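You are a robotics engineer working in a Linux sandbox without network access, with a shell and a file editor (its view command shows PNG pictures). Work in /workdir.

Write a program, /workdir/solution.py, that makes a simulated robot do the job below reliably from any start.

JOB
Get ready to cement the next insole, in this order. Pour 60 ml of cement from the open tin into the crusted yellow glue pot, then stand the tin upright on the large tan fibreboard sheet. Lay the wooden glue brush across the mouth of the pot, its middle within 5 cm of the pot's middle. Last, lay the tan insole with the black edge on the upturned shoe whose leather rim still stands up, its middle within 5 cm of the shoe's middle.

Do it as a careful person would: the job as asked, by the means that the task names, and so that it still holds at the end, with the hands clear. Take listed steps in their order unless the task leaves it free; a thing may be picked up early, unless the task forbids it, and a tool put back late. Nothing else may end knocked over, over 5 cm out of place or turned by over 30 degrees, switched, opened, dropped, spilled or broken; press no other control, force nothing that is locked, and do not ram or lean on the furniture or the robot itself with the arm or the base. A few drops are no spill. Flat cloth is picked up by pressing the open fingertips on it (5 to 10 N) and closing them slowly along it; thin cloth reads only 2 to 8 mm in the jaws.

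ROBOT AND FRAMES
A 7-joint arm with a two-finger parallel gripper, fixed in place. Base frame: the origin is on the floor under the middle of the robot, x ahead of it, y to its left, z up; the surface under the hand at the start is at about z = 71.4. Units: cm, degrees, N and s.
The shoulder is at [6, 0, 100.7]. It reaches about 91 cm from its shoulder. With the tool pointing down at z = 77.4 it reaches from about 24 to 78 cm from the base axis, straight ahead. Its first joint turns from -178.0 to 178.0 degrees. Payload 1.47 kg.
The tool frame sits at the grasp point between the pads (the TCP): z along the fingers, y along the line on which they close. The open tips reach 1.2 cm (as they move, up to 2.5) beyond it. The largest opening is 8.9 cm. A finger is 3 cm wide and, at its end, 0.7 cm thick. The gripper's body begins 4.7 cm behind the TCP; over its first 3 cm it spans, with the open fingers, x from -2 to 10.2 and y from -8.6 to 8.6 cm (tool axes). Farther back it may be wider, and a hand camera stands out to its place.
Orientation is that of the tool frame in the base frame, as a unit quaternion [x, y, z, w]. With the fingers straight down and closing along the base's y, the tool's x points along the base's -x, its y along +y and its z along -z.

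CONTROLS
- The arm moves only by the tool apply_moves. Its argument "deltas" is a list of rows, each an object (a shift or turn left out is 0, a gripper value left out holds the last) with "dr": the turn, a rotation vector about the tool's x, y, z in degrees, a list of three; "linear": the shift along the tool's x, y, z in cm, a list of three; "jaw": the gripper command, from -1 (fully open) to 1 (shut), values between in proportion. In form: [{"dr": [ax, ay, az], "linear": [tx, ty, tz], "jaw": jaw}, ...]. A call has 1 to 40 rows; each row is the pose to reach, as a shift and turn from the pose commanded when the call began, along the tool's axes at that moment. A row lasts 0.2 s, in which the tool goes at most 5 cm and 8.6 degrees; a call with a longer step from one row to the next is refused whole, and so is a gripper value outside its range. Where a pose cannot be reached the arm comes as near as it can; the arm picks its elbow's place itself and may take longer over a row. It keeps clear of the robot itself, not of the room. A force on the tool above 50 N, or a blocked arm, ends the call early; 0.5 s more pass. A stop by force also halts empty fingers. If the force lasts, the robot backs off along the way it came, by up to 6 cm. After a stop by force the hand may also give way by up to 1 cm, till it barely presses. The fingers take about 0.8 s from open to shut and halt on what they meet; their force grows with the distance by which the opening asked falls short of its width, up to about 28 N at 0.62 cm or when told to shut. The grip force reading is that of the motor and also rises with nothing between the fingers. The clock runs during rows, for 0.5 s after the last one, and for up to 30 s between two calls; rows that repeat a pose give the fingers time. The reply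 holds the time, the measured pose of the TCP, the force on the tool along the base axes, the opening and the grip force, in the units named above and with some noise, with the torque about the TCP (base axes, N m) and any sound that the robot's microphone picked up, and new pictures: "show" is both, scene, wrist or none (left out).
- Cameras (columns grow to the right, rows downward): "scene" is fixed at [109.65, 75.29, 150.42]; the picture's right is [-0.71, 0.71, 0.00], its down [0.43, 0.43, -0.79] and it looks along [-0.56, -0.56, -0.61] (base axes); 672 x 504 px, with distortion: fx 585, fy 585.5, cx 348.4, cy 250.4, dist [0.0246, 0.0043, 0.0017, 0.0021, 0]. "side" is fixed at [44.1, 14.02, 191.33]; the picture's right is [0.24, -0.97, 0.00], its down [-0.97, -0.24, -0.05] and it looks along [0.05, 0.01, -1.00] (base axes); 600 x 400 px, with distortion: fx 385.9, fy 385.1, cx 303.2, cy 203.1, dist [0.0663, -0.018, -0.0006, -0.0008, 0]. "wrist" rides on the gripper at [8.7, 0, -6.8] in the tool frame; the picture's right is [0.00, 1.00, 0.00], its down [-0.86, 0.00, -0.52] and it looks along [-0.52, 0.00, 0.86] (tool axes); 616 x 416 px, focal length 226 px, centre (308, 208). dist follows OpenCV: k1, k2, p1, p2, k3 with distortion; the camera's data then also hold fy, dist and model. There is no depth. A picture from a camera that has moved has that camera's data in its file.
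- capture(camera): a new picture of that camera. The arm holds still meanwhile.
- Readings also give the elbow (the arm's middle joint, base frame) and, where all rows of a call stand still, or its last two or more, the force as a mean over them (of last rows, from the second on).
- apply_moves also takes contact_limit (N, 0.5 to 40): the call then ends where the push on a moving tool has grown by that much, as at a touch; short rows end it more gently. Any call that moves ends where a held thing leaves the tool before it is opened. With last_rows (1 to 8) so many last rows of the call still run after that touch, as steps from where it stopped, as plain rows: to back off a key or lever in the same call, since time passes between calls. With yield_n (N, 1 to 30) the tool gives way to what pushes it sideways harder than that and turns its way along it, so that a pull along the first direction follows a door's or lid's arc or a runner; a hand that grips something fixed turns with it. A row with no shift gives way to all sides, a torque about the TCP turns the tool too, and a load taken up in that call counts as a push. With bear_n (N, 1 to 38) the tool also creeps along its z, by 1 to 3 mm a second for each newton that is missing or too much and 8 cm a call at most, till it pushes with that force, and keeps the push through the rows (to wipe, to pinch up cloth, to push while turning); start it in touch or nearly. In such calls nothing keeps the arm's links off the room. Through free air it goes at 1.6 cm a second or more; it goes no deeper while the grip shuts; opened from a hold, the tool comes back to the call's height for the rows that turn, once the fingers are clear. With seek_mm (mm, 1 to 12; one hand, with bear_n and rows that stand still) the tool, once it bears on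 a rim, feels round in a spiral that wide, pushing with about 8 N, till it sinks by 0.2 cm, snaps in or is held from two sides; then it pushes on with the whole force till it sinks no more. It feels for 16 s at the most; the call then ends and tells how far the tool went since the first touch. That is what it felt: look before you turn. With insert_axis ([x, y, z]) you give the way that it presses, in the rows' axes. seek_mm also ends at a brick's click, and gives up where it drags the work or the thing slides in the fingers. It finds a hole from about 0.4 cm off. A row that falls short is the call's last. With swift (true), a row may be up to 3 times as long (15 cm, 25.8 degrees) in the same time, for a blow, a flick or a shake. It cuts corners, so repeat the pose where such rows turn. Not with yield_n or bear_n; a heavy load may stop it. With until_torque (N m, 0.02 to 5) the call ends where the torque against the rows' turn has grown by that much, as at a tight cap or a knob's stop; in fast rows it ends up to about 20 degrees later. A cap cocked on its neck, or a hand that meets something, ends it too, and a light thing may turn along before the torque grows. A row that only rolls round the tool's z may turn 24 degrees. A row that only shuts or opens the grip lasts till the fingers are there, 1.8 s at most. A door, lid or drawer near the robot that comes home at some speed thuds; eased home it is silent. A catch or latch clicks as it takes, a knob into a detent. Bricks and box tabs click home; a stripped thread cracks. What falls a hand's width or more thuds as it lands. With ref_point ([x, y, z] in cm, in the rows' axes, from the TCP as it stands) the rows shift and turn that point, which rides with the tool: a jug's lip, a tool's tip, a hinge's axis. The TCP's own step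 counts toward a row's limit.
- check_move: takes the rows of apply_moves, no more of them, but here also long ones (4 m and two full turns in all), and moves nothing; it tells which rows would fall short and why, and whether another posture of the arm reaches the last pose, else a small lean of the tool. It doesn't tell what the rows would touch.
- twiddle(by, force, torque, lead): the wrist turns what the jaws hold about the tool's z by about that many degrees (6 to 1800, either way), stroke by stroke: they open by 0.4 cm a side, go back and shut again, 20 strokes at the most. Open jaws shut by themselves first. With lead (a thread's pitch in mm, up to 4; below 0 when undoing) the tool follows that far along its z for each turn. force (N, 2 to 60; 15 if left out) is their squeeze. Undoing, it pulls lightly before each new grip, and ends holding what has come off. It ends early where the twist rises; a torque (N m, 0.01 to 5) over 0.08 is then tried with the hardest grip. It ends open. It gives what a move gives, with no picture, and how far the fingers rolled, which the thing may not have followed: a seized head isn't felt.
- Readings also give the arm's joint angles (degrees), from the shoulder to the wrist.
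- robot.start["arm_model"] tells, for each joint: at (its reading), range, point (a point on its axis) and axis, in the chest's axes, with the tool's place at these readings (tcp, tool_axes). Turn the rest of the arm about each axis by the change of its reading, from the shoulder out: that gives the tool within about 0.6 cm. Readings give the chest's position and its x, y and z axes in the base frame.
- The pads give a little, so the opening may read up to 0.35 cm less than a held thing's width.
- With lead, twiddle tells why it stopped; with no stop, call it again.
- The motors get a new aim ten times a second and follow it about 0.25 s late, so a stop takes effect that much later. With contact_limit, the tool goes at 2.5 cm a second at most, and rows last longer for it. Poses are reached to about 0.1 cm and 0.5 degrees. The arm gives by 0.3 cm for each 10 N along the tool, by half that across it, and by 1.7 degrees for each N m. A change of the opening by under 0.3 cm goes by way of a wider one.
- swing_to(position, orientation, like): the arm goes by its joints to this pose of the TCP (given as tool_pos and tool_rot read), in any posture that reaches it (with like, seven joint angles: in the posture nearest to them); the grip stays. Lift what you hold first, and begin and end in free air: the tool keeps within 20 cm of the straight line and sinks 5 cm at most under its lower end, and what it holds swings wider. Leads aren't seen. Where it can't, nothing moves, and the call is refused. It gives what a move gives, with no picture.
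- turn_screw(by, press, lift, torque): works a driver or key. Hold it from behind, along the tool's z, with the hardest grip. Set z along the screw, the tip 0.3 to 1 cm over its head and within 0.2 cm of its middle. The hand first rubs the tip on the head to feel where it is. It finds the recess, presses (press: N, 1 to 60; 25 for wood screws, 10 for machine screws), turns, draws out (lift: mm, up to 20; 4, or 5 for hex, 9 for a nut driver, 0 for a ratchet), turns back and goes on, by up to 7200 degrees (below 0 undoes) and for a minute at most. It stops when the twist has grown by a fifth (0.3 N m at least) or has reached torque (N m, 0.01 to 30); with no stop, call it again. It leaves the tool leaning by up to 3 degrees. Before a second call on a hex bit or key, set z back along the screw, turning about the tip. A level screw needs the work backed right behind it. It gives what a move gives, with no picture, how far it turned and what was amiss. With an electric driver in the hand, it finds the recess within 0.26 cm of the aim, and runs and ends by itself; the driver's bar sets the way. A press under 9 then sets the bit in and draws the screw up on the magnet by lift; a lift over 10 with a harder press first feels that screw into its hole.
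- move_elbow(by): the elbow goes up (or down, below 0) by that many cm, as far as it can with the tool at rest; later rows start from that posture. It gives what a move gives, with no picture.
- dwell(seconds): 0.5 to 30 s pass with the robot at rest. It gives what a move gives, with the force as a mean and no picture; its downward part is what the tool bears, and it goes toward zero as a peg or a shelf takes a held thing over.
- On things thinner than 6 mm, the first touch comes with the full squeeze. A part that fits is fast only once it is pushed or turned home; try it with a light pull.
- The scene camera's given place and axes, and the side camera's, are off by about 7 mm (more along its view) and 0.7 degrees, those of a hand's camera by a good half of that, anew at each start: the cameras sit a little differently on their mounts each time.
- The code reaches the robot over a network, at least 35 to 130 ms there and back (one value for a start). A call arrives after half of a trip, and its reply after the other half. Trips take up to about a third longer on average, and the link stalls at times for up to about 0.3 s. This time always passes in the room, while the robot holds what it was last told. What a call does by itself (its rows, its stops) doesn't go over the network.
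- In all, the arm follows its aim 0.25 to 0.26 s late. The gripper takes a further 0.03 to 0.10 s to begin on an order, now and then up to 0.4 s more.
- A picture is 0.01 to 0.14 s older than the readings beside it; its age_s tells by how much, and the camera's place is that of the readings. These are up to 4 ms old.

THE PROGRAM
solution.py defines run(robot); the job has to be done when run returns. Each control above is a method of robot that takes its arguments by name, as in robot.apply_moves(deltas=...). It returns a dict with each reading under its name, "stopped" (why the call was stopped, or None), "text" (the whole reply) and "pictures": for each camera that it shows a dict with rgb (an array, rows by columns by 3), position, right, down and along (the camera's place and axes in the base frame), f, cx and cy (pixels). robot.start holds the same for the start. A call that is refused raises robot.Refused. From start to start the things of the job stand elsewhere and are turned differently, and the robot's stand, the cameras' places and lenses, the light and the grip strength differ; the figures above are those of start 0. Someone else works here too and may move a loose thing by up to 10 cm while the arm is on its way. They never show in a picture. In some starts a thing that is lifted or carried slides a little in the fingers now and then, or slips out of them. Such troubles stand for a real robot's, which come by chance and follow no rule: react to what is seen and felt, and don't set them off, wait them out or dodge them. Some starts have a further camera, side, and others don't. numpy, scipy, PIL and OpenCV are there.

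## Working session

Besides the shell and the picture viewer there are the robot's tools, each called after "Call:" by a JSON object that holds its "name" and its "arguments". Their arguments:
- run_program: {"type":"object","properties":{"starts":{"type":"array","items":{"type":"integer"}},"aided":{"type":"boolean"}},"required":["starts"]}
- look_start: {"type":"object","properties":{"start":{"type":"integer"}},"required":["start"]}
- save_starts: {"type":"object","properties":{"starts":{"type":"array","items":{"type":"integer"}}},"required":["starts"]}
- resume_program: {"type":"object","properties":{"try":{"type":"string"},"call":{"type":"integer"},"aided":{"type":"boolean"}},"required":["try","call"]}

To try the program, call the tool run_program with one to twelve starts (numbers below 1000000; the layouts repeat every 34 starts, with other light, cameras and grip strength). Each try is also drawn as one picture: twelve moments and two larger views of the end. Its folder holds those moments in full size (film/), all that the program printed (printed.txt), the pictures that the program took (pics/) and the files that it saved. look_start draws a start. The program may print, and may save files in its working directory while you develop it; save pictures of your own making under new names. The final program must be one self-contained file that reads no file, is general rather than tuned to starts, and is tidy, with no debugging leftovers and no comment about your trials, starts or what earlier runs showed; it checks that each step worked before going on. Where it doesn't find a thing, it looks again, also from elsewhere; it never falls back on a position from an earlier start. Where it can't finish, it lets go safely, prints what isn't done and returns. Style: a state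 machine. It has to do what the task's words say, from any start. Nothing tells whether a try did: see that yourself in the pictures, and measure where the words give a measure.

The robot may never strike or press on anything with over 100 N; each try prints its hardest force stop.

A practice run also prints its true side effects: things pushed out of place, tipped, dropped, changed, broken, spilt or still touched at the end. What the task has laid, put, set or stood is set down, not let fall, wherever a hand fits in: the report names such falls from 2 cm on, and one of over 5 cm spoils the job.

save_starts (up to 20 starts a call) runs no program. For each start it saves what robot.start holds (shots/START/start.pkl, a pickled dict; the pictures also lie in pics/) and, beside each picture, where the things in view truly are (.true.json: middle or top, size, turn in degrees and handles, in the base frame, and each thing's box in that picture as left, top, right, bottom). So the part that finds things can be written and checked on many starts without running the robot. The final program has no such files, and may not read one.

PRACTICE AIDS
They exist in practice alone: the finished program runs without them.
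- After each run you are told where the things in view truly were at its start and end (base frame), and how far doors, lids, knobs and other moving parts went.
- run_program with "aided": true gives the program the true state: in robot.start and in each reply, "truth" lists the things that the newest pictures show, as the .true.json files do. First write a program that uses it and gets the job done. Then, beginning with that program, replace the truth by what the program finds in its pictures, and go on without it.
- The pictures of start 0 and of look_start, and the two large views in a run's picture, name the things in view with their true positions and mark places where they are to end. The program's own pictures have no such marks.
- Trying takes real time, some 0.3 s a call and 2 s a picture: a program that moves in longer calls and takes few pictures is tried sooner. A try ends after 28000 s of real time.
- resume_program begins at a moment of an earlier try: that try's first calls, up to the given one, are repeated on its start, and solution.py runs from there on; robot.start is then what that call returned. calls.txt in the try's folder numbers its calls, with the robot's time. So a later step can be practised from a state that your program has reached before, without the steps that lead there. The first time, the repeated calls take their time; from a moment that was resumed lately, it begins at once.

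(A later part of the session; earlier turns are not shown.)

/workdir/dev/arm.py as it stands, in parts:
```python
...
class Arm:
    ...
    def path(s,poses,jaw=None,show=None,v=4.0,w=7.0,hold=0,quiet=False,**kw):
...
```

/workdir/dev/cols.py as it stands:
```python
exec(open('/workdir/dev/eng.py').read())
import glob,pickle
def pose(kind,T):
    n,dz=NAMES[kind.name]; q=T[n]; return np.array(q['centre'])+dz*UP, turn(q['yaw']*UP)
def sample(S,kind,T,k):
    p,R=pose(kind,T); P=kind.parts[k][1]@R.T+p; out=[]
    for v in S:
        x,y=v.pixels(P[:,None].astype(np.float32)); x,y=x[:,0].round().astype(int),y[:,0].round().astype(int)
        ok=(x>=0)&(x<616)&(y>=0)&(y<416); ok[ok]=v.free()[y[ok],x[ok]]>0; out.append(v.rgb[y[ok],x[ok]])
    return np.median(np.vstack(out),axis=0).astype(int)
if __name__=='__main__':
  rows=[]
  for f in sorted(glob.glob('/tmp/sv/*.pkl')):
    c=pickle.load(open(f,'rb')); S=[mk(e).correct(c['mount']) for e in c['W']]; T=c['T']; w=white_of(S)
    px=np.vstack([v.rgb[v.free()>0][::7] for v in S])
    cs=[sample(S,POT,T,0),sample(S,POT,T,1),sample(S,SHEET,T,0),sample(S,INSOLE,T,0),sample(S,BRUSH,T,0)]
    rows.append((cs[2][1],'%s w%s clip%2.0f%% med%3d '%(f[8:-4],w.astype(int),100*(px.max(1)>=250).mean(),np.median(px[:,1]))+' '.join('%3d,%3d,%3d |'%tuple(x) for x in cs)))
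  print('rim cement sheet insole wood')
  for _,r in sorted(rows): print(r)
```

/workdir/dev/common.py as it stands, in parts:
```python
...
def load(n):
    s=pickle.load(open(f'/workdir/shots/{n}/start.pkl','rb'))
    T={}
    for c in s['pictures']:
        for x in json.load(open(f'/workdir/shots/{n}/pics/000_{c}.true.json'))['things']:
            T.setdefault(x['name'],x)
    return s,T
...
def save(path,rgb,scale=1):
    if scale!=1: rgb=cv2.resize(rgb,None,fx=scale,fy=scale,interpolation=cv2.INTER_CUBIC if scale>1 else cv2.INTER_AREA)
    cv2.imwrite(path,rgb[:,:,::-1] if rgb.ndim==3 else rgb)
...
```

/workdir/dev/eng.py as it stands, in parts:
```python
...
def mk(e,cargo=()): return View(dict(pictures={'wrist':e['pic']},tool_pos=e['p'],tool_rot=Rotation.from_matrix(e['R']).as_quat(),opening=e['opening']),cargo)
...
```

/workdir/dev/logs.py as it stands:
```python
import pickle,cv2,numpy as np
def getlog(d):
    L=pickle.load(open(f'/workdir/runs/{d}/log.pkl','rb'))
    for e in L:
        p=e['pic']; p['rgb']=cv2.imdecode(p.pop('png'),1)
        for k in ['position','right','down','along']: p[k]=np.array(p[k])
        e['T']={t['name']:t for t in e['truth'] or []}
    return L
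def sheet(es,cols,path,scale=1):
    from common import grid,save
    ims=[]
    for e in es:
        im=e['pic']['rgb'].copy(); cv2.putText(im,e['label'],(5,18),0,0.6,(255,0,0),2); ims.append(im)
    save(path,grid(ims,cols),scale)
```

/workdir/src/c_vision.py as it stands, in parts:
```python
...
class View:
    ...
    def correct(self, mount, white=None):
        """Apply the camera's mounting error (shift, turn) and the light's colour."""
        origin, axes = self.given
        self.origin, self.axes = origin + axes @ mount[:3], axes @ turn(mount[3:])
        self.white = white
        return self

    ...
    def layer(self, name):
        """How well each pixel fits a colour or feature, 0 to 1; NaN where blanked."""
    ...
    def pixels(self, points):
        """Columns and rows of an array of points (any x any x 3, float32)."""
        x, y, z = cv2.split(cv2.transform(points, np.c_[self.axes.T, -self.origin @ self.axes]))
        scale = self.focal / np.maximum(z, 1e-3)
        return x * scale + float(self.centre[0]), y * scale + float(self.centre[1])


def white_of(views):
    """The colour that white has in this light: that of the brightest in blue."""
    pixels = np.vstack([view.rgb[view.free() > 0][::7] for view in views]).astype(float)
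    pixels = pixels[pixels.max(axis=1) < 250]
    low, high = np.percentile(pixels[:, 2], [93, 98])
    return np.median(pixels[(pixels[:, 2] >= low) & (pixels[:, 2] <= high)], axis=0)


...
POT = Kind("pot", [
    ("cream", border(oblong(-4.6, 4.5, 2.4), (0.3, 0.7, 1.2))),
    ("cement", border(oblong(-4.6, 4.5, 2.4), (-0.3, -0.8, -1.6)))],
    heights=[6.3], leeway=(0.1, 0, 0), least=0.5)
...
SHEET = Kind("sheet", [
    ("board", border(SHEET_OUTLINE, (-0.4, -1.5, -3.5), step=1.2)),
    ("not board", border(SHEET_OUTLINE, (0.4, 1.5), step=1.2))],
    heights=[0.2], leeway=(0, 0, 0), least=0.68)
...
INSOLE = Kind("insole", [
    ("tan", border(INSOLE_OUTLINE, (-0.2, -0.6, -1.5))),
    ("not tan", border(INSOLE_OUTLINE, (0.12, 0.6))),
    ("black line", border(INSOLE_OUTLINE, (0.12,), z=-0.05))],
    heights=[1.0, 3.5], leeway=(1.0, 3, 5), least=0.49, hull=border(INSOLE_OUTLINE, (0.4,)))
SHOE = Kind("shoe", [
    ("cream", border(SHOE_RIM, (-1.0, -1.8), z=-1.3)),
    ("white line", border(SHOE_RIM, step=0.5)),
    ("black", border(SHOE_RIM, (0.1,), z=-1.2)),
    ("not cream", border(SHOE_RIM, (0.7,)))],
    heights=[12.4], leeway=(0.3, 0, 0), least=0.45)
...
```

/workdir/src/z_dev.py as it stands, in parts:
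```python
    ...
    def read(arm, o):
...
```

View /workdir/runs/024_start168/film.png

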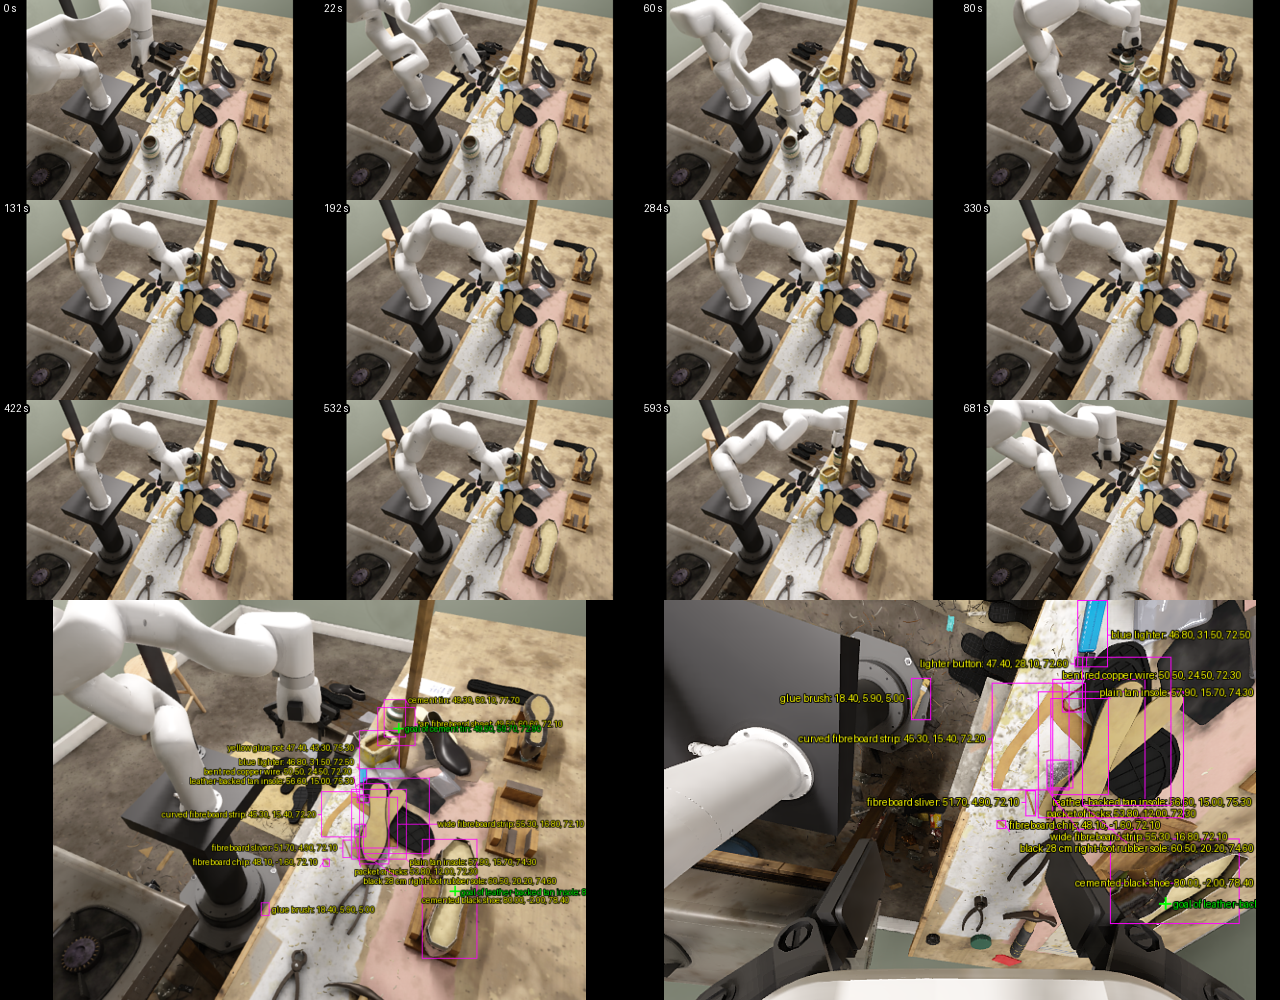

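```bash
cd /workdir; grep -n -A14 "take_brush" runs/024_start168/log.txt | head -50; tail -25 runs/024_start168/calls.txt | cut -c1-220; cat > dev/show.py <<'E'
import sys; sys.path.insert(0,'/workdir/dev')
from logs import *
L=getlog(sys.argv[1]); idx=[int(a) for a in sys.argv[3:]]
sheet([L[i] for i in idx],2,'/workdir/out/'+sys.argv[2])
E
python3 - <<'E'
import sys; sys.path.insert(0,'/workdir/dev')
from logs import *
L=getlog('024_start168')
idx=[i for i,e in enumerate(L) if 'take_brush' in e['label']][:4]
print(idx,[L[i]['T'].get('glue brush') for i in idx][:2])
sheet([L[i] for i in idx],2,'/workdir/out/b168.png')
E
```

```text
59: 610 #19 take_brush/take/approach/travel [40, -16, -25, 146, -8, 48, -69] 8.83
60-      search brush fit 0.83 err [0.0, -0.0, -0.1] yaw -0  0s
61: 614 #20 take_brush/take [41, 1, -26, 151, 1, 28, -76] 3.67
62-      search brush fit 0.74 err [-0.0, -0.1, 0.0] yaw -0  0s
63:   STOP take_brush/take stopped in row 8: the force on the tool changed by as much as was aske [ 0.5 -0.5  1. ]
64:   HOLD 80.7 glue brush take_brush/take 0
65:   STOP take_brush/take stopped in row 15: the held thing left the tool; the commanded pose is [-0.8  0.   0.5]
66: 624 #21 take_brush/take [38, -12, -24, 148, -6, 43, -70] 0.0
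67:take_brush: it slipped out of the fingers
68: 629 #22 take_brush/take/approach/travel [37, -24, -18, 127, -7, 77, -68] 8.9
69-      search brush fit 0.51 err [32.5, 11.6, 67.5] yaw -128 LOW 0s
70: 632 #23 take_brush/take/approach/find/travel [31, -34, -22, 138, -13, 75, -67] 8.9
71: 634 #24 take_brush/take/approach/find/travel [37, -33, -18, 138, -10, 74, -70] 8.9
72: 637 #25 take_brush/take/approach/find/travel [43, -32, -13, 138, -8, 73, -73] 8.9
73-      search brush fit 0.51 err [32.6, 11.7, 67.7] yaw -127 LOW 1s
74:take_brush: the brush is not to be seen
75: 640 #26 take_brush/take/approach/travel [37, -24, -18, 126, -8, 77, -68] 8.9
76-      search brush fit 0.51 err [32.6, 11.7, 67.5] yaw -129 LOW 0s
77: 643 #27 take_brush/take/approach/find/travel [32, -34, -23, 138, -13, 75, -67] 8.9
78: 645 #28 take_brush/take/approach/find/travel [38, -33, -18, 138, -10, 74, -70] 8.9
79: 647 #29 take_brush/take/approach/find/travel [44, -32, -13, 138, -8, 74, -73] 8.9
80-      search brush fit 0.51 err [32.5, 11.6, 67.8] yaw -128 LOW 1s
81:take_brush: the brush is not to be seen
82: 651 #30 take_brush/take/approach/travel [37, -24, -18, 126, -8, 77, -68] 8.9
83-      search brush fit 0.51 err [32.3, 11.7, 67.7] yaw -131 LOW 0s
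84: 654 #31 take_brush/take/approach/find/travel [32, -34, -23, 138, -13, 75, -67] 8.9
85: 656 #32 take_brush/take/approach/find/travel [38, -33, -19, 138, -10, 74, -69] 8.9
86: 658 #33 take_brush/take/approach/find/travel [44, -32, -14, 138, -8, 74, -73] 8.9
87-      search brush fit 0.51 err [32.4, 2.6, 67.6] yaw 90 LOW 1s
88:take_brush: the brush is not to be seen
89: 662 #34 take_brush/take/approach/travel [38, -25, -19, 126, -8, 77, -68] 8.9
90-      search brush fit 0.51 err [32.4, 11.6, 67.6] yaw -131 LOW 0s
91: 665 #35 take_brush/take/approach/find/travel [32, -34, -24, 138, -13, 75, -67] 8.9
92: 667 #36 take_brush/take/approach/find/travel [38, -33, -19, 138, -11, 74, -69] 8.9
93: 669 #37 take_brush/take/approach/find/travel [44, -32, -14, 138, -8, 73, -72] 8.9
94-      search brush fit 0.51 err [32.5, 11.6, 67.8] yaw -127 LOW 1s
95:take_brush: the brush is not to be seen
96: 673 #38 take_brush/take/approach/travel [38, -24, -19, 126, -8, 77, -68] 8.9
97-      search brush fit 0.51 err [32.5, 11.7, 67.6] yaw -129 LOW 0s
98: 676 #39 take_brush/take/approach/find/travel [33, -35, -24, 138, -14, 75, -66] 8.9
99: 678 #40 take_brush/take/approach/find/travel [39, -33, -19, 138, -11, 74, -70] 8.9
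100: 680 #41 take_brush/take/approach/find/travel [45, -32, -14, 138, -8, 74, -72] 8.9
101-      search brush fit 0.51 err [32.6, 11.7, 67.7] yaw -127 LOW 1s
102:take_brush: the brush is not to be seen
103-Not done: lay the brush across the pot; lay the insole on the shoe.
104-END cement tin [49.3, 60.1, 77.7] -102.0 0
105-END yellow glue pot [47.4, 43.3, 75.3] -120.0 0
106-END tan fibreboard sheet [49.5, 60.6, 72.1] -90.0 0
107-END glue brush [18.4, 5.9, 5.0] 80.0 0
108-END leather-backed tan insole [56.6, 15.0, 75.3] -75.0 6
63 617.5 s apply_moves
64 618.8 s apply_moves
65 621.0 s apply_moves
66 624.5 s apply_moves
67 626.8 s apply_moves
68 629.3 s apply_moves
69 632.2 s apply_moves
70 634.5 s apply_moves
71 636.7 s apply_moves
72 639.9 s apply_moves
73 642.8 s apply_moves
74 645.1 s apply_moves
75 647.4 s apply_moves
76 650.6 s apply_moves
77 653.5 s apply_moves
78 655.9 s apply_moves
79 658.2 s apply_moves
80 661.6 s apply_moves
81 664.7 s apply_moves
82 667.0 s apply_moves
83 669.3 s apply_moves
84 672.8 s apply_moves
85 675.8 s apply_moves
86 678.2 s apply_moves
87 680.5 s apply_moves
[19, 20, 21, 22] [{'name': 'glue brush', 'centre': [40.9, 9.4, 72.4], 'size': [17.3, 2.6, 0.8], 'yaw': -90.0, 'tilt': 0, 'foot_top_z': [72.0, 72.8]}, {'name': 'glue brush', 'centre': [40.9, 9.4, 72.4], 'size': [17.3, 2.6, 0.8], 'yaw': -90.0, 'tilt': 0, 'foot_top_z': [72.0, 72.8]}]
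```

View /workdir/out/b168.png

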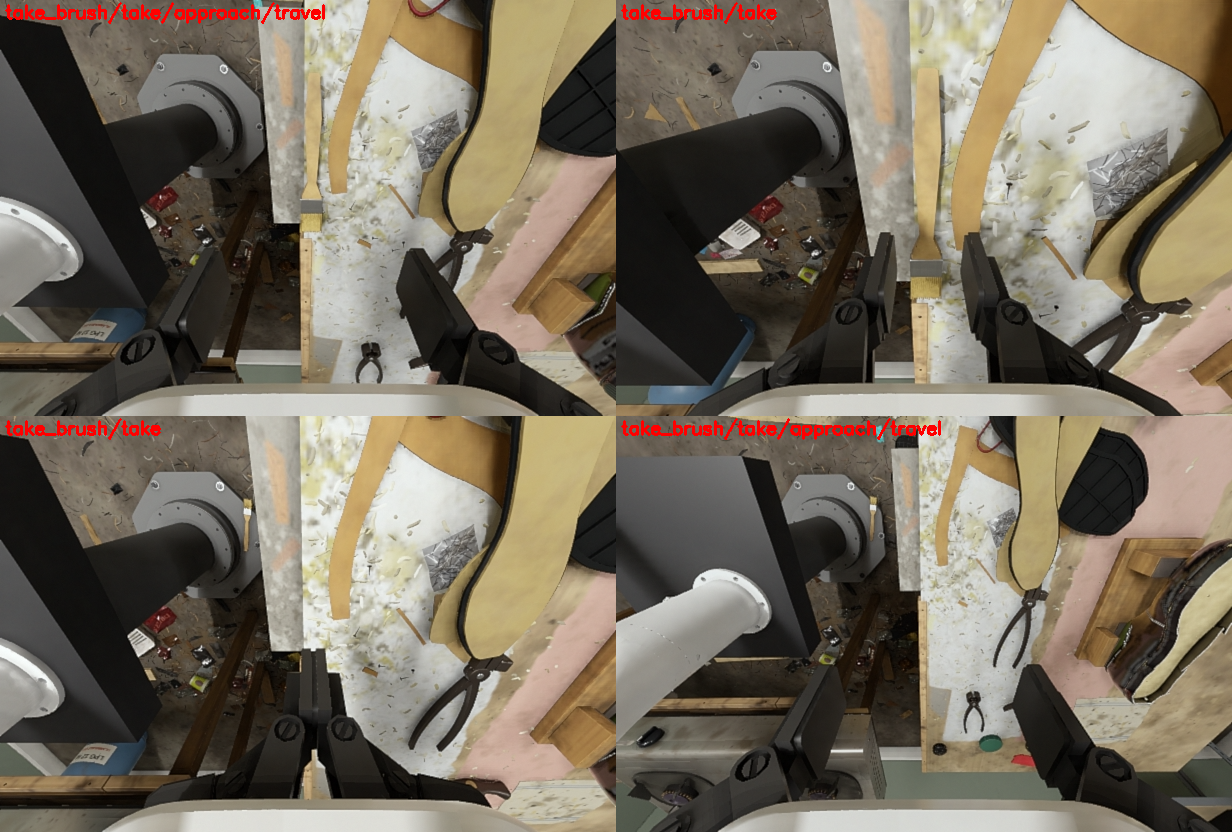

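```bash
cd /workdir; python3 - <<'E'
import sys; sys.path.insert(0,'dev')
from common import *
for n in range(34):
    s,T=load(n)
    g=lambda k: T.get(k,{'centre':[0,0,0],'yaw':0})
    b=g('glue brush'); c=g('curved fibreboard strip'); t=g('cement tin'); p=g('yellow glue pot'); i=g('leather-backed tan insole')
    print(n,'brush',b['centre'],b['yaw'],'strip',c['centre'][:2],c['yaw'],'tin',t['centre'][:2],'pot',p['centre'][:2],p['yaw'],'ins',i['centre'])
E
grep -h -B1 -A4 "slipped" runs/024_start142/log.txt runs/024_start151/log.txt | cut -c1-130
```

```text
0 brush [40.9, 4.4, 72.4] -90.0 strip [45.3, 10.4] -90.0 tin [45.3, -17.8] pot [47.5, 38.3] -120.0 ins [56.6, 10.0, 75.3]
1 brush [40.9, 9.4, 72.4] -90.0 strip [45.3, 15.4] -90.0 tin [45.4, -13.8] pot [47.5, 43.3] -120.0 ins [56.6, 15.0, 75.3]
2 brush [40.9, 4.4, 72.4] -90.0 strip [45.3, 10.4] -90.0 tin [45.8, -19.1] pot [47.5, 38.3] -120.0 ins [56.6, 10.0, 75.3]
3 brush [45.9, 14.4, 72.4] -90.0 strip [50.3, 20.4] -90.0 tin [50.8, -4.7] pot [52.5, 48.3] -120.0 ins [61.6, 20.0, 75.3]
4 brush [45.9, 4.4, 72.4] -90.0 strip [50.3, 10.4] -90.0 tin [50.2, -21.7] pot [52.5, 38.3] -120.0 ins [61.6, 10.0, 75.3]
5 brush [45.9, 9.4, 72.4] -90.0 strip [0, 0] 0 tin [53.7, -18.0] pot [52.5, 43.3] -120.0 ins [61.6, 15.0, 75.3]
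6 brush [45.9, 14.4, 72.4] -90.0 strip [50.3, 20.4] -90.0 tin [49.9, -4.9] pot [52.5, 48.3] -120.0 ins [61.6, 20.0, 75.3]
7 brush [45.9, 9.4, 72.4] -90.0 strip [50.3, 15.4] -90.0 tin [50.5, -13.2] pot [52.5, 43.3] -120.0 ins [61.6, 15.0, 75.3]
8 brush [45.9, 9.4, 72.4] -90.0 strip [50.3, 15.4] -90.0 tin [49.4, -17.6] pot [52.5, 43.3] -120.0 ins [61.6, 15.0, 75.3]
9 brush [32.9, 24.9, 72.4] -45.0 strip [0, 0] 0 tin [54.3, 9.1] pot [13.5, 53.5] -75.0 ins [40.0, 40.1, 75.3]
10 brush [40.9, 14.4, 72.4] -90.0 strip [0, 0] 0 tin [44.0, -13.6] pot [47.5, 48.3] -120.0 ins [56.6, 20.0, 75.3]
11 brush [40.9, 14.4, 72.4] -90.0 strip [45.3, 20.4] -90.0 tin [45.5, -8.4] pot [47.5, 48.3] -120.0 ins [56.6, 20.0, 75.3]
12 brush [42.6, -29.3, 72.4] -135.0 strip [0, 0] 0 tin [30.9, -45.9] pot [71.2, -10.0] -165.0 ins [57.7, -36.4, 75.3]
13 brush [32.9, 24.9, 72.4] -45.0 strip [31.7, 32.3] -45.0 tin [56.6, 10.7] pot [13.5, 53.5] -75.0 ins [40.0, 40.1, 75.3]
14 brush [40.9, 14.4, 72.4] -90.0 strip [45.3, 20.4] -90.0 tin [44.1, -20.4] pot [47.5, 48.3] -120.0 ins [56.6, 20.0, 75.3]
15 brush [45.9, 14.4, 72.4] -90.0 strip [0, 0] 0 tin [51.3, -9.5] pot [52.5, 48.3] -120.0 ins [61.6, 20.0, 75.3]
16 brush [40.9, 14.4, 72.4] -90.0 strip [45.3, 20.4] -90.0 tin [46.1, -3.7] pot [47.4, 48.3] -120.0 ins [56.6, 20.0, 75.3]
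17 brush [45.9, 9.4, 72.4] -90.0 strip [50.3, 15.4] -90.0 tin [51.2, -12.0] pot [52.4, 43.3] -120.0 ins [61.6, 15.0, 75.3]
18 brush [45.9, 4.4, 72.4] -90.0 strip [50.3, 10.4] -90.0 tin [49.8, -15.8] pot [52.5, 38.3] -120.0 ins [61.6, 10.0, 75.3]
19 brush [45.9, 14.4, 72.4] -90.0 strip [0, 0] 0 tin [49.5, -9.6] pot [52.4, 48.3] -120.0 ins [61.6, 20.0, 75.3]
20 brush [45.9, 9.4, 72.4] -90.0 strip [50.3, 15.4] -90.0 tin [49.8, -16.9] pot [52.5, 43.3] -120.0 ins [61.6, 15.0, 75.3]
21 brush [45.9, 9.4, 72.4] -90.0 strip [50.3, 15.4] -90.0 tin [52.0, -8.9] pot [52.5, 43.3] -120.0 ins [61.6, 15.0, 75.3]
22 brush [40.9, 4.4, 72.4] -90.0 strip [45.3, 10.4] -90.0 tin [43.6, -15.4] pot [47.5, 38.3] -120.0 ins [56.6, 10.0, 75.3]
23 brush [45.9, 14.4, 72.4] -90.0 strip [0, 0] 0 tin [48.4, -19.2] pot [52.4, 48.3] -120.0 ins [61.6, 20.0, 75.3]
24 brush [40.9, 4.4, 72.4] -90.0 strip [0, 0] 0 tin [49.4, -15.3] pot [47.5, 38.3] -120.0 ins [56.6, 10.0, 75.3]
25 brush [45.9, 9.4, 72.4] -90.0 strip [50.3, 15.4] -90.0 tin [51.5, -17.6] pot [52.4, 43.3] -120.0 ins [61.6, 15.0, 75.3]
26 brush [45.9, 9.4, 72.4] -90.0 strip [50.3, 15.4] -90.0 tin [52.2, -17.0] pot [52.5, 43.3] -120.0 ins [61.6, 15.0, 75.3]
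27 brush [45.9, 14.4, 72.4] -90.0 strip [50.3, 20.4] -90.0 tin [49.7, -11.0] pot [52.5, 48.3] -120.0 ins [61.6, 20.0, 75.3]
28 brush [45.9, 14.4, 72.4] -90.0 strip [0, 0] 0 tin [50.9, -11.9] pot [52.5, 48.3] -120.0 ins [61.6, 20.0, 75.3]
29 brush [40.9, 14.4, 72.4] -90.0 strip [0, 0] 0 tin [46.0, -3.2] pot [47.5, 48.3] -120.0 ins [56.6, 20.0, 75.3]
30 brush [40.9, 9.4, 72.4] -90.0 strip [0, 0] 0 tin [44.8, -16.6] pot [47.5, 43.3] -120.0 ins [56.6, 15.0, 75.3]
31 brush [45.9, 9.4, 72.4] -90.0 strip [0, 0] 0 tin [49.9, -13.0] pot [52.5, 43.3] -120.0 ins [61.6, 15.0, 75.3]
32 brush [40.9, 9.4, 72.4] -90.0 strip [45.3, 15.4] -90.0 tin [47.2, -14.7] pot [47.5, 43.3] -120.0 ins [56.6, 15.0, 75.3]
33 brush [32.9, 24.9, 72.4] -45.0 strip [31.7, 32.3] -45.0 tin [54.9, 9.1] pot [13.5, 53.5] -75.0 ins [40.0, 40.1, 75.3]
 751 #22 take_brush/take [47, 1, -27, 136, 0, 43, -71] 0.01
take_brush: it slipped out of the fingers
 755 #23 take_brush/take/approach/travel [45, -11, -23, 115, -5, 75, -66] 8.82
      search brush fit 0.84 err [0.0, 0.1, -0.0] yaw -0  0s
 759 #24 take_brush/take/approach/find/travel [38, -35, -25, 138, -15, 75, -66] 8.82
 761 #25 take_brush/take/approach/find/travel [44, -34, -21, 138, -12, 74, -68] 8.82
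--
  70 #10 take_tin/take [-3, 8, -9, 118, 2, 53, -91] 0.0
take_tin: it slipped out of the fingers
  74 #11 take_tin/take/approach/travel [-3, 2, -9, 94, 0, 83, -90] 8.89
      search tin fit 0.58 err [0.0, -0.0, -0.1] yaw 0  0s
  78 #12 take_tin/take [-4, 12, -9, 118, 3, 50, -92] 2.56
      search tin fit 0.65 err [0.0, 0.0, 0.1] yaw 0  0s
--
 810 #31 take_insole/take [30, 29, -12, 92, 13, 59, -95] 0.0
take_insole: it slipped out of the fingers
 815 #32 take_insole/take/approach/travel [29, 27, -11, 64, 5, 89, -89] 8.86
      search insole fit 0.64 err [-0.1, 0.1, 0.7] yaw -0  0s
 819 #33 take_insole/take/approach/find/travel [26, -5, -16, 115, -2, 70, -79] 8.86
 822 #34 take_insole/take/approach/find/travel [31, -5, -9, 115, -1, 70, -79] 8.86
```

```bash
cd /workdir; cat > dev/expo.py <<'E'
__name__='x'
exec(open('/workdir/dev/cols.py').read())
ims=[]
for n in (122,146,141):
    c=pickle.load(open(f'/tmp/sv/{n}.pkl','rb')); S=[mk(e).correct(c['mount']) for e in c['W']]; w=white_of(S); S=[v.correct(c['mount'],w) for v in S]
    p,R=pose(POT,c['T'])
    best=min(S,key=lambda v:np.hypot(*(np.ravel(v.pixels(p[None,None].astype(np.float32)))-[308,170])))
    ims.append(best.rgb); ims.append((np.nan_to_num(np.dstack([best.layer('cement'),best.layer('cream'),best.layer('grey')]))*255).astype(np.uint8))
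save('/workdir/out/expo.png',tile(ims,2))
E
python3 dev/expo.py
```

```text
(no output)
```

View /workdir/out/expo.png

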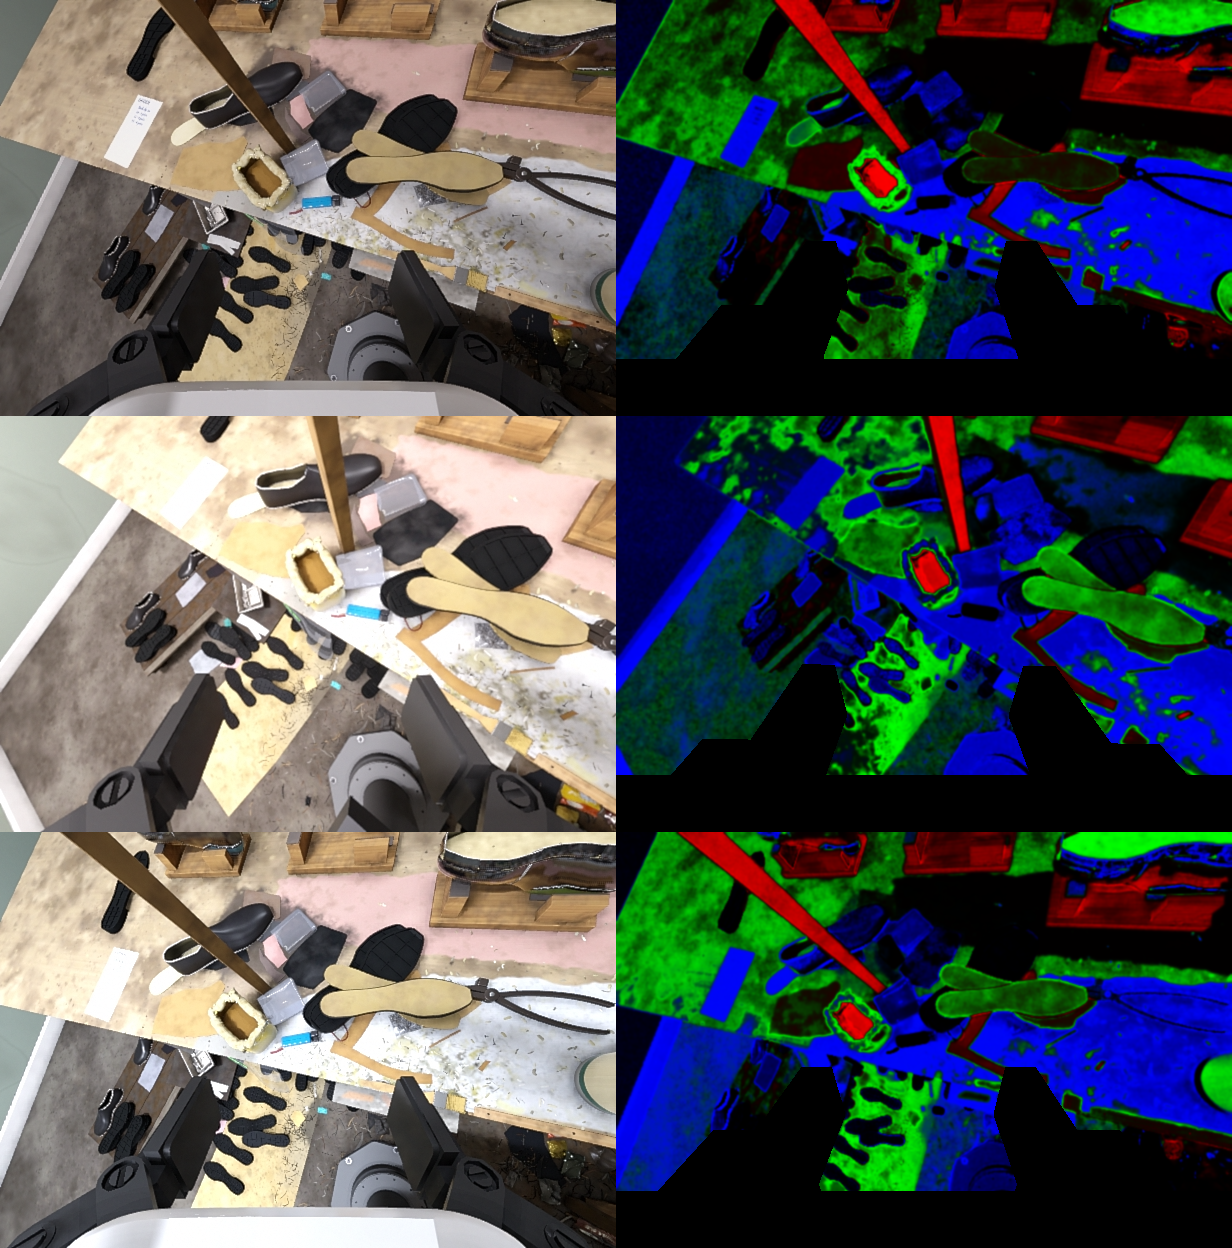

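```bash
cd /workdir; cat > dev/expo2.py <<'E'
__name__='x'
exec(open('/workdir/dev/cols.py').read())
for n in (122,247,125,146,141):
    c=pickle.load(open(f'/tmp/sv/{n}.pkl','rb')); S=[mk(e).correct(c['mount']) for e in c['W']]
    print(n)
    for v in S:
        out=[]
        for kind,k in ((POT,0),(SHEET,0),(INSOLE,0),(SHOE,0)):
            try:
                with np.errstate(all='ignore'): s=sample([v],kind,c['T'],k)
                out.append('%3d,%3d,%3d'%tuple(s) if s[0]>0 else ' '*11)
            except Exception as e: out.append(' '*11)
        lin=(v.rgb/255.)**2.2
        print('  ',' | '.join(out),' mean %.0f lin %.3f palm'%(v.rgb.mean(),lin.mean()),np.median(v.rgb[398:412,230:380].reshape(-1,3),axis=0),'clip %.2f'%(v.rgb.max(2)>=250).mean())
E
python3 dev/expo2.py 2>/dev/null
```

```text
122
   209,193,161 | 197,166,117 | 171,149,110 |              mean 105 lin 0.203 palm [239. 236. 233.] clip 0.00
   219,204,168 | 204,171,120 | 178,156,114 | 182,167,134  mean 106 lin 0.210 palm [238. 235. 237.] clip 0.00
   199,185,151 | 194,163,116 | 171,150,110 | 183,166,134  mean 109 lin 0.214 palm [195. 191. 195.] clip 0.00
   194,178,144 | 191,161,115 | 175,153,112 | 180,163,130  mean 110 lin 0.218 palm [204. 200. 205.] clip 0.00
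   193,179,148 | 201,170,122 | 179,156,115 | 176,161,130  mean 92 lin 0.171 palm [125. 119. 117.] clip 0.00
               |             | 174,152,111 | 191,172,138  mean 103 lin 0.199 palm [174. 168. 171.] clip 0.00
               |             | 161,141,103 | 162,148,116  mean 85 lin 0.142 palm [128. 123. 122.] clip 0.00
247
   177,171,142 | 169,145, 99 | 147,132, 94 |              mean 93 lin 0.159 palm [228. 230. 235.] clip 0.00
   176,168,138 | 168,144, 98 | 130,116, 81 | 149,139,111  mean 90 lin 0.148 palm [209. 211. 216.] clip 0.00
   174,167,136 | 167,143, 99 | 119,105, 72 | 135,126, 96  mean 97 lin 0.165 palm [181. 183. 188.] clip 0.00
   167,159,129 | 166,143, 98 | 139,125, 88 | 146,137,106  mean 97 lin 0.160 palm [185. 187. 192.] clip 0.00
   158,149,119 | 163,141, 98 | 140,126, 89 | 143,134,107  mean 76 lin 0.107 palm [112. 112. 112.] clip 0.00
               |             | 153,137, 98 | 164,154,121  mean 93 lin 0.157 palm [170. 172. 176.] clip 0.00
               |             | 150,136, 96 | 148,139,107  mean 79 lin 0.121 palm [135. 136. 138.] clip 0.00
125
   239,226,185 | 231,201,138 | 208,185,133 |              mean 118 lin 0.249 palm [97. 95. 96.] clip 0.03
   246,232,187 | 239,208,143 | 213,189,135 | 131,122,109  mean 127 lin 0.292 palm [157. 149. 132.] clip 0.06
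   226,214,172 | 221,192,132 | 194,173,122 |              mean 123 lin 0.268 palm [124. 113. 104.] clip 0.01
   233,218,174 | 233,203,141 | 209,186,132 | 207,191,146  mean 133 lin 0.316 palm [112. 104.  97.] clip 0.02
   237,223,177 | 234,207,151 | 214,191,134 | 202,188,144  mean 121 lin 0.292 palm [131. 120. 106.] clip 0.03
               |             | 199,178,126 | 205,191,148  mean 119 lin 0.263 palm [92. 77. 62.] clip 0.00
               |             | 197,175,124 | 205,189,147  mean 104 lin 0.220 palm [90. 82. 72.] clip 0.00
146
   247,238,208 | 242,214,159 | 217,195,147 |              mean 129 lin 0.291 palm [ 99.  96. 102.] clip 0.05
   255,248,214 | 251,221,163 | 225,201,153 |              mean 141 lin 0.352 palm [194. 173. 155.] clip 0.12
   255,254,222 | 255,239,178 | 239,214,161 |              mean 159 lin 0.443 palm [148. 134. 128.] clip 0.22
   236,223,189 | 238,210,156 | 211,189,142 | 213,198,162  mean 140 lin 0.344 palm [85.5 82.5 82. ] clip 0.02
   219,207,177 | 236,206,156 | 222,200,150 | 232,217,178  mean 132 lin 0.337 palm [130. 117. 109.] clip 0.04
               |             | 228,204,154 | 232,217,179  mean 140 lin 0.360 palm [91. 71. 57.] clip 0.08
               |             | 243,219,165 | 253,237,194  mean 134 lin 0.356 palm [63. 59. 60.] clip 0.15
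141
   255,255,234 | 255,236,175 | 241,221,169 |              mean 152 lin 0.418 palm [255. 255. 255.] clip 0.24
   255,255,232 | 255,234,171 | 248,226,174 | 244,234,195  mean 150 lin 0.409 palm [255. 255. 255.] clip 0.21
   255,248,214 | 253,226,169 | 221,201,154 | 229,218,181  mean 148 lin 0.411 palm [253. 254. 255.] clip 0.14
   253,246,207 | 254,229,171 | 232,212,163 | 228,216,179  mean 150 lin 0.412 palm [255. 255. 255.] clip 0.15
   234,230,206 | 254,253,192 | 254,236,182 | 248,235,195  mean 136 lin 0.371 palm [181. 184. 187.] clip 0.19
               |             | 232,212,161 |              mean 140 lin 0.370 palm [227. 231. 240.] clip 0.12
               |             | 255,243,186 | 249,235,191  mean 136 lin 0.361 palm [206. 209. 215.] clip 0.18
```

```bash
cd /workdir; cat dev/near.py; ls runs | tr '\n' ' '; cut -c1-110 runs/024_start170/log.txt | grep -v "lean\|weigh"
```

```text
exec(open('/workdir/dev/eng.py').read())
import glob
from multiprocessing import Pool
cv2.setNumThreads(1)
def K(parts): return Kind('tin',parts,[11.0],(0.3,1,1),0.33,round_=True)
P=dict(TIN.parts)
TIN2=K([('edge',P['white line']),('green',P['green']),('grey',P['grey']),('dim',P['dim'])])
TIN3=K([('edge',P['white line']),('white line',P['white line']),('green',P['green']),('grey',P['grey']),('dim',P['dim'])])
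def one(d):
    W,S,m,b,w=setup(d); out=[]
    for i,e in enumerate(W):
        if not('take_tin' in e['label'] or e['label']=='stand_tin') or e['opening']<2 or 'find' in e['label'] or 'cement tin' not in e['T']: continue
        c=np.array(e['T']['cement tin']['centre'])+5.5*UP; v=mk(e).correct(m,w); row=[]
        for kind in (TIN,TIN2,TIN3):
            pl=grid(c+[0.3,0.4,0],13,[b+11]); t=search(kind,[v],pl); f=search(kind,[v],pl[apart(pl.T,c)>6])
            row.append([t.fit,f.fit,apart(t.p,c),t.p[2]-c[2]])
        out.append((0 if 'approach' in e['label'] else 1 if 'take' in e['label'] else 2,row))
    return out
ds=[os.path.basename(d) for r in sys.argv[1:] for d in sorted(glob.glob('/workdir/runs/%s*'%r))]
with Pool(2) as p: O=sum(p.map(one,ds),[])
np.set_printoptions(precision=2,suppress=True)
for k in range(3):
    a=np.array([r for kk,r in O if kk==k]); print(k,len(a))
    for j in range(3): print('  ',j,'mean',a[:,j].mean(0),'sd',a[:,j].std(0),'min',a[:,j].min(0),'max',a[:,j].max(0))
003_start0 004_start0 005_start0 006_start0 007_start0 008_start0 009_start0 010_start0 011_start0 012_start0 012_start3 013_start0 013_start3 013_start9 014_start1 014_start10 014_start12 014_start13 014_start15 014_start2 014_start4 014_start5 014_start6 014_start7 015_start10 015_start12 015_start15 016_start110 016_start113 016_start116 016_start118 016_start119 016_start120 016_start121 016_start122 016_start123 016_start124 016_start125 016_start126 017_start113 017_start118 017_start122 018_start121 019_start118 019_start122 020_start116 020_start123 020_start204 020_start205 020_start213 020_start216 020_start217 020_start237 021_start123 021_start127 021_start128 021_start129 021_start130 021_start131 021_start132 021_start133 021_start134 021_start204 021_start213 021_start217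 022_start130 022_start131 022_start134 022_start141 023_start204 023_start238 023_start247 023_start260 023_start267 024_start138 024_start139 024_start140 024_start141 024_start142 024_start143 024_start146 024_start151 024_start168 024_start170 024_start179 PLAN 170 
   0 #0  [-40, -16, 26, 120, 7, 75, 163] 8.88
   9 #1 survey/survey [40, -48, 18, 158, 31, 25, -23] 8.88
  12 #2 survey/survey [29, -43, 4, 148, 5, 44, -54] 8.88
  16 #3 survey/survey [12, -41, 16, 156, 26, 21, 1] 8.88
  19 #4 survey/survey [-4, -42, 7, 160, 15, 12, -10] 8.88
  22 #5 survey/survey [-31, -46, 17, 146, 19, 54, 40] 8.88
  26 #6 survey/survey [-23, -44, 0, 155, -1, 29, -19] 8.88
  29 #7 survey/survey [-45, -41, -2, 151, -1, 35, 0] 8.88
      search tin fit 0.54 err [-0.1, 0.1, 0.0] yaw 0  2s
      search pot fit 0.69 err [-0.1, 0.1, 0.3] yaw 2  2s
      search sheet fit 0.85 err [-0.1, -0.2, 0.1] yaw -0  2s
      search brush fit 0.75 err [-0.0, 0.0, -0.1] yaw 0  4s
      search insole fit 0.62 err [-0.0, -0.4, -0.1] yaw -1  5s
      search shoe fit 0.55 err [-0.1, -0.1, 0.1] yaw -1  5s
      search post fit 0.72  1s
  60 #8 take_tin/take/approach/travel [-15, -2, -9, 118, 0, 64, -89] 8.88
      search tin fit 0.67 err [0.0, -0.2, 0.1] yaw 0  0s
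  63 #9 take_tin/take [-16, 5, -9, 127, 1, 48, -91] 2.6
      search tin fit 0.66 err [0.0, -0.1, 0.2] yaw 0  0s
   HOLD 0.7 cement tin take_tin/take 1
  72 #10 take_tin/take [-16, -1, -9, 121, 0, 60, -90] 0.79
      refine tin fit 0.53 err [0.1, -0.1, 0.1] yaw 0
  79 #11 pour/approach/travel [20, -7, 24, 125, 4, 61, -91] 0.79
      search pot fit 0.76 err [-0.1, -0.2, 0.0] yaw 3  0s
  82 #12 pour [37, 38, 27, 68, -17, 78, -82] 0.79
      refine tin fit 0.51 err [0.2, -0.0, 0.1] yaw 0
      depth 1.89
  96 #13 pour [45, 27, -21, 130, -59, -58, -62] 0.79
      refine pot fit 0.48 err [0.2, -0.0, -0.0] yaw 4
      search pot fit 0.49 err [0.3, 0.1, 0.1] yaw -1  0s
      refine tin fit 0.43 err [0.2, -0.0, 0.1] yaw 0
  99 #14 pour [41, 35, -21, 124, -60, -61, -62] 0.79
      refine tin fit 0.42 err [0.2, -0.0, 0.1] yaw 0
      depth 1.85
 286   JOINTS pour [37, 46, -16, 124, -48, -81, -75]
 292   JOINTS pour [37, 46, -16, 124, -48, -81, -75]
 421 #15 pour [40, 35, -20, 124, -60, -61, -62] 0.79
      refine tin fit 0.42 err [0.2, -0.1, 0.2] yaw 0
      depth 1.84
 426   JOINTS pour [37, 50, -15, 123, -47, -85, -76]
 432   JOINTS pour [37, 50, -15, 123, -47, -85, -76]
 561 #16 pour [41, 35, -21, 124, -59, -61, -62] 0.79
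      refine tin fit 0.42 err [0.2, -0.1, 0.2] yaw 0
      depth 1.91
 566   JOINTS pour [36, 49, -15, 123, -47, -84, -76]
 572   JOINTS pour [36, 49, -15, 123, -47, -84, -76]
 719 #17 stand_tin/approach/travel [51, 7, 3, 110, 0, 63, 90] 0.78
      search sheet fit 0.93 err [-0.1, -0.2, 0.1] yaw -1  0s
 723 #18 stand_tin/travel [50, 39, 2, 74, -2, 66, 91] 0.79
      refine tin fit 0.46 err [-0.3, 0.1, 0.0] yaw 0
      refine sheet fit 0.45 err [0.1, -0.6, 0.1] yaw -1
      search sheet fit 0.46 err [-3.0, -0.9, 0.1] yaw -58  0s
   STOP stand_tin/set_down stopped in row 11: the force on the tool changed by as much as was ask [ 0.3  0.3 -
 735 #19 stand_tin [50, 31, 2, 78, -1, 72, 91] 8.88
      search tin fit 0.60 err [0.0, 0.1, 0.0] yaw 0  0s
 742 #20 take_brush/take/approach/travel [37, -18, -29, 148, -12, 49, -74] 8.88
      search brush fit 0.88 err [0.0, -0.1, -0.1] yaw -0  0s
 746 #21 take_brush/take [39, 0, -32, 153, 0, 27, -83] 3.6
      search brush fit 0.74 err [0.1, -0.1, 0.2] yaw 0  0s
   STOP take_brush/take stopped in row 9: the force on the tool changed by as much as was aske [-0.2  0.5  0.7
   HOLD 2.3 glue brush take_brush/take 0
 756 #22 take_brush/take [36, -14, -29, 150, -10, 43, -76] 2.26
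      refine brush fit 0.62 err [0.0, -0.4, -0.2] yaw -1
 761 #23 lay_brush/approach/travel [55, -1, -10, 119, 0, 62, -87] 2.26
      search pot fit 0.79 err [0.1, 0.1, 0.1] yaw 1  0s
      refine brush fit 0.63 err [0.6, -0.5, -0.2] yaw 0
 765 #24 lay_brush/travel [57, 17, -11, 114, 5, 44, -89] 2.26
      refine brush fit 0.58 err [0.1, -0.0, -0.2] yaw 0
      refine pot fit 0.38 err [0.1, 0.0, 0.1] yaw -1
      search pot fit 0.39 err [-0.2, 0.1, 0.1] yaw -6  0s
   STOP lay_brush/set_down stopped in row 12: the force on the tool changed by as much as was ask [-0.7 -0.6  
 780 #25 lay_brush/travel [51, -19, -6, 147, -6, 27, -2] 3.57
      search brush fit 0.84 err [0.1, -0.1, -0.1] yaw 0  0s
 783 #26 take_insole/take/approach/travel [38, 14, -29, 110, 14, 58, -105] 8.88
      search insole fit 0.69 err [-0.0, 0.0, 0.2] yaw 0  1s
 787 #27 take_insole/take [38, 24, -27, 115, 22, 46, -111] 6.16
      search insole fit 0.68 err [0.0, 0.0, 0.1] yaw 0  1s
   HOLD 1.9 leather-backed tan insole take_insole/take 7
 797 #28 take_insole/take [38, 17, -28, 112, 17, 55, -108] 4.92
      refine insole fit 0.43 err [0.0, 0.0, 0.0] yaw 0
 808 #29 lay_insole/approach/travel [37, 36, -62, 86, 32, 77, 60] 4.92
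      search shoe fit 0.61 err [0.1, 0.3, -0.1] yaw 0  1s
      refine insole fit 0.43 err [0.0, -0.0, 0.0] yaw -0
 813 #30 lay_insole [6, 49, -26, 60, 22, 67, 69] 4.92
      refine insole fit 0.43 err [-0.0, -0.0, -0.3] yaw 0
      refine shoe fit 0.24 err [0.1, 0.4, -0.0] yaw 1
      search shoe fit 0.26 err [-6.1, 3.1, -0.1] yaw 161  0s
 827 #31 lay_insole/travel [16, 12, -22, 113, 8, 26, 29] 8.89
      search insole fit 0.75 err [-0.3, 0.1, 0.4] yaw -1  0s
Done; about 67 ml were poured.
END cement tin [49.7, 55.3, 77.7] -79.0 0
END yellow glue pot [47.5, 38.3, 75.3] -120.0 0
END tan fibreboard sheet [49.5, 55.6, 72.1] -90.0 0
END glue brush [46.9, 38.9, 79.0] -48.0 0
END leather-backed tan insole [80.3, -6.7, 84.9] 89.0 1
END cemented black shoe [80.0, -7.0, 78.4] 90.0 1
```

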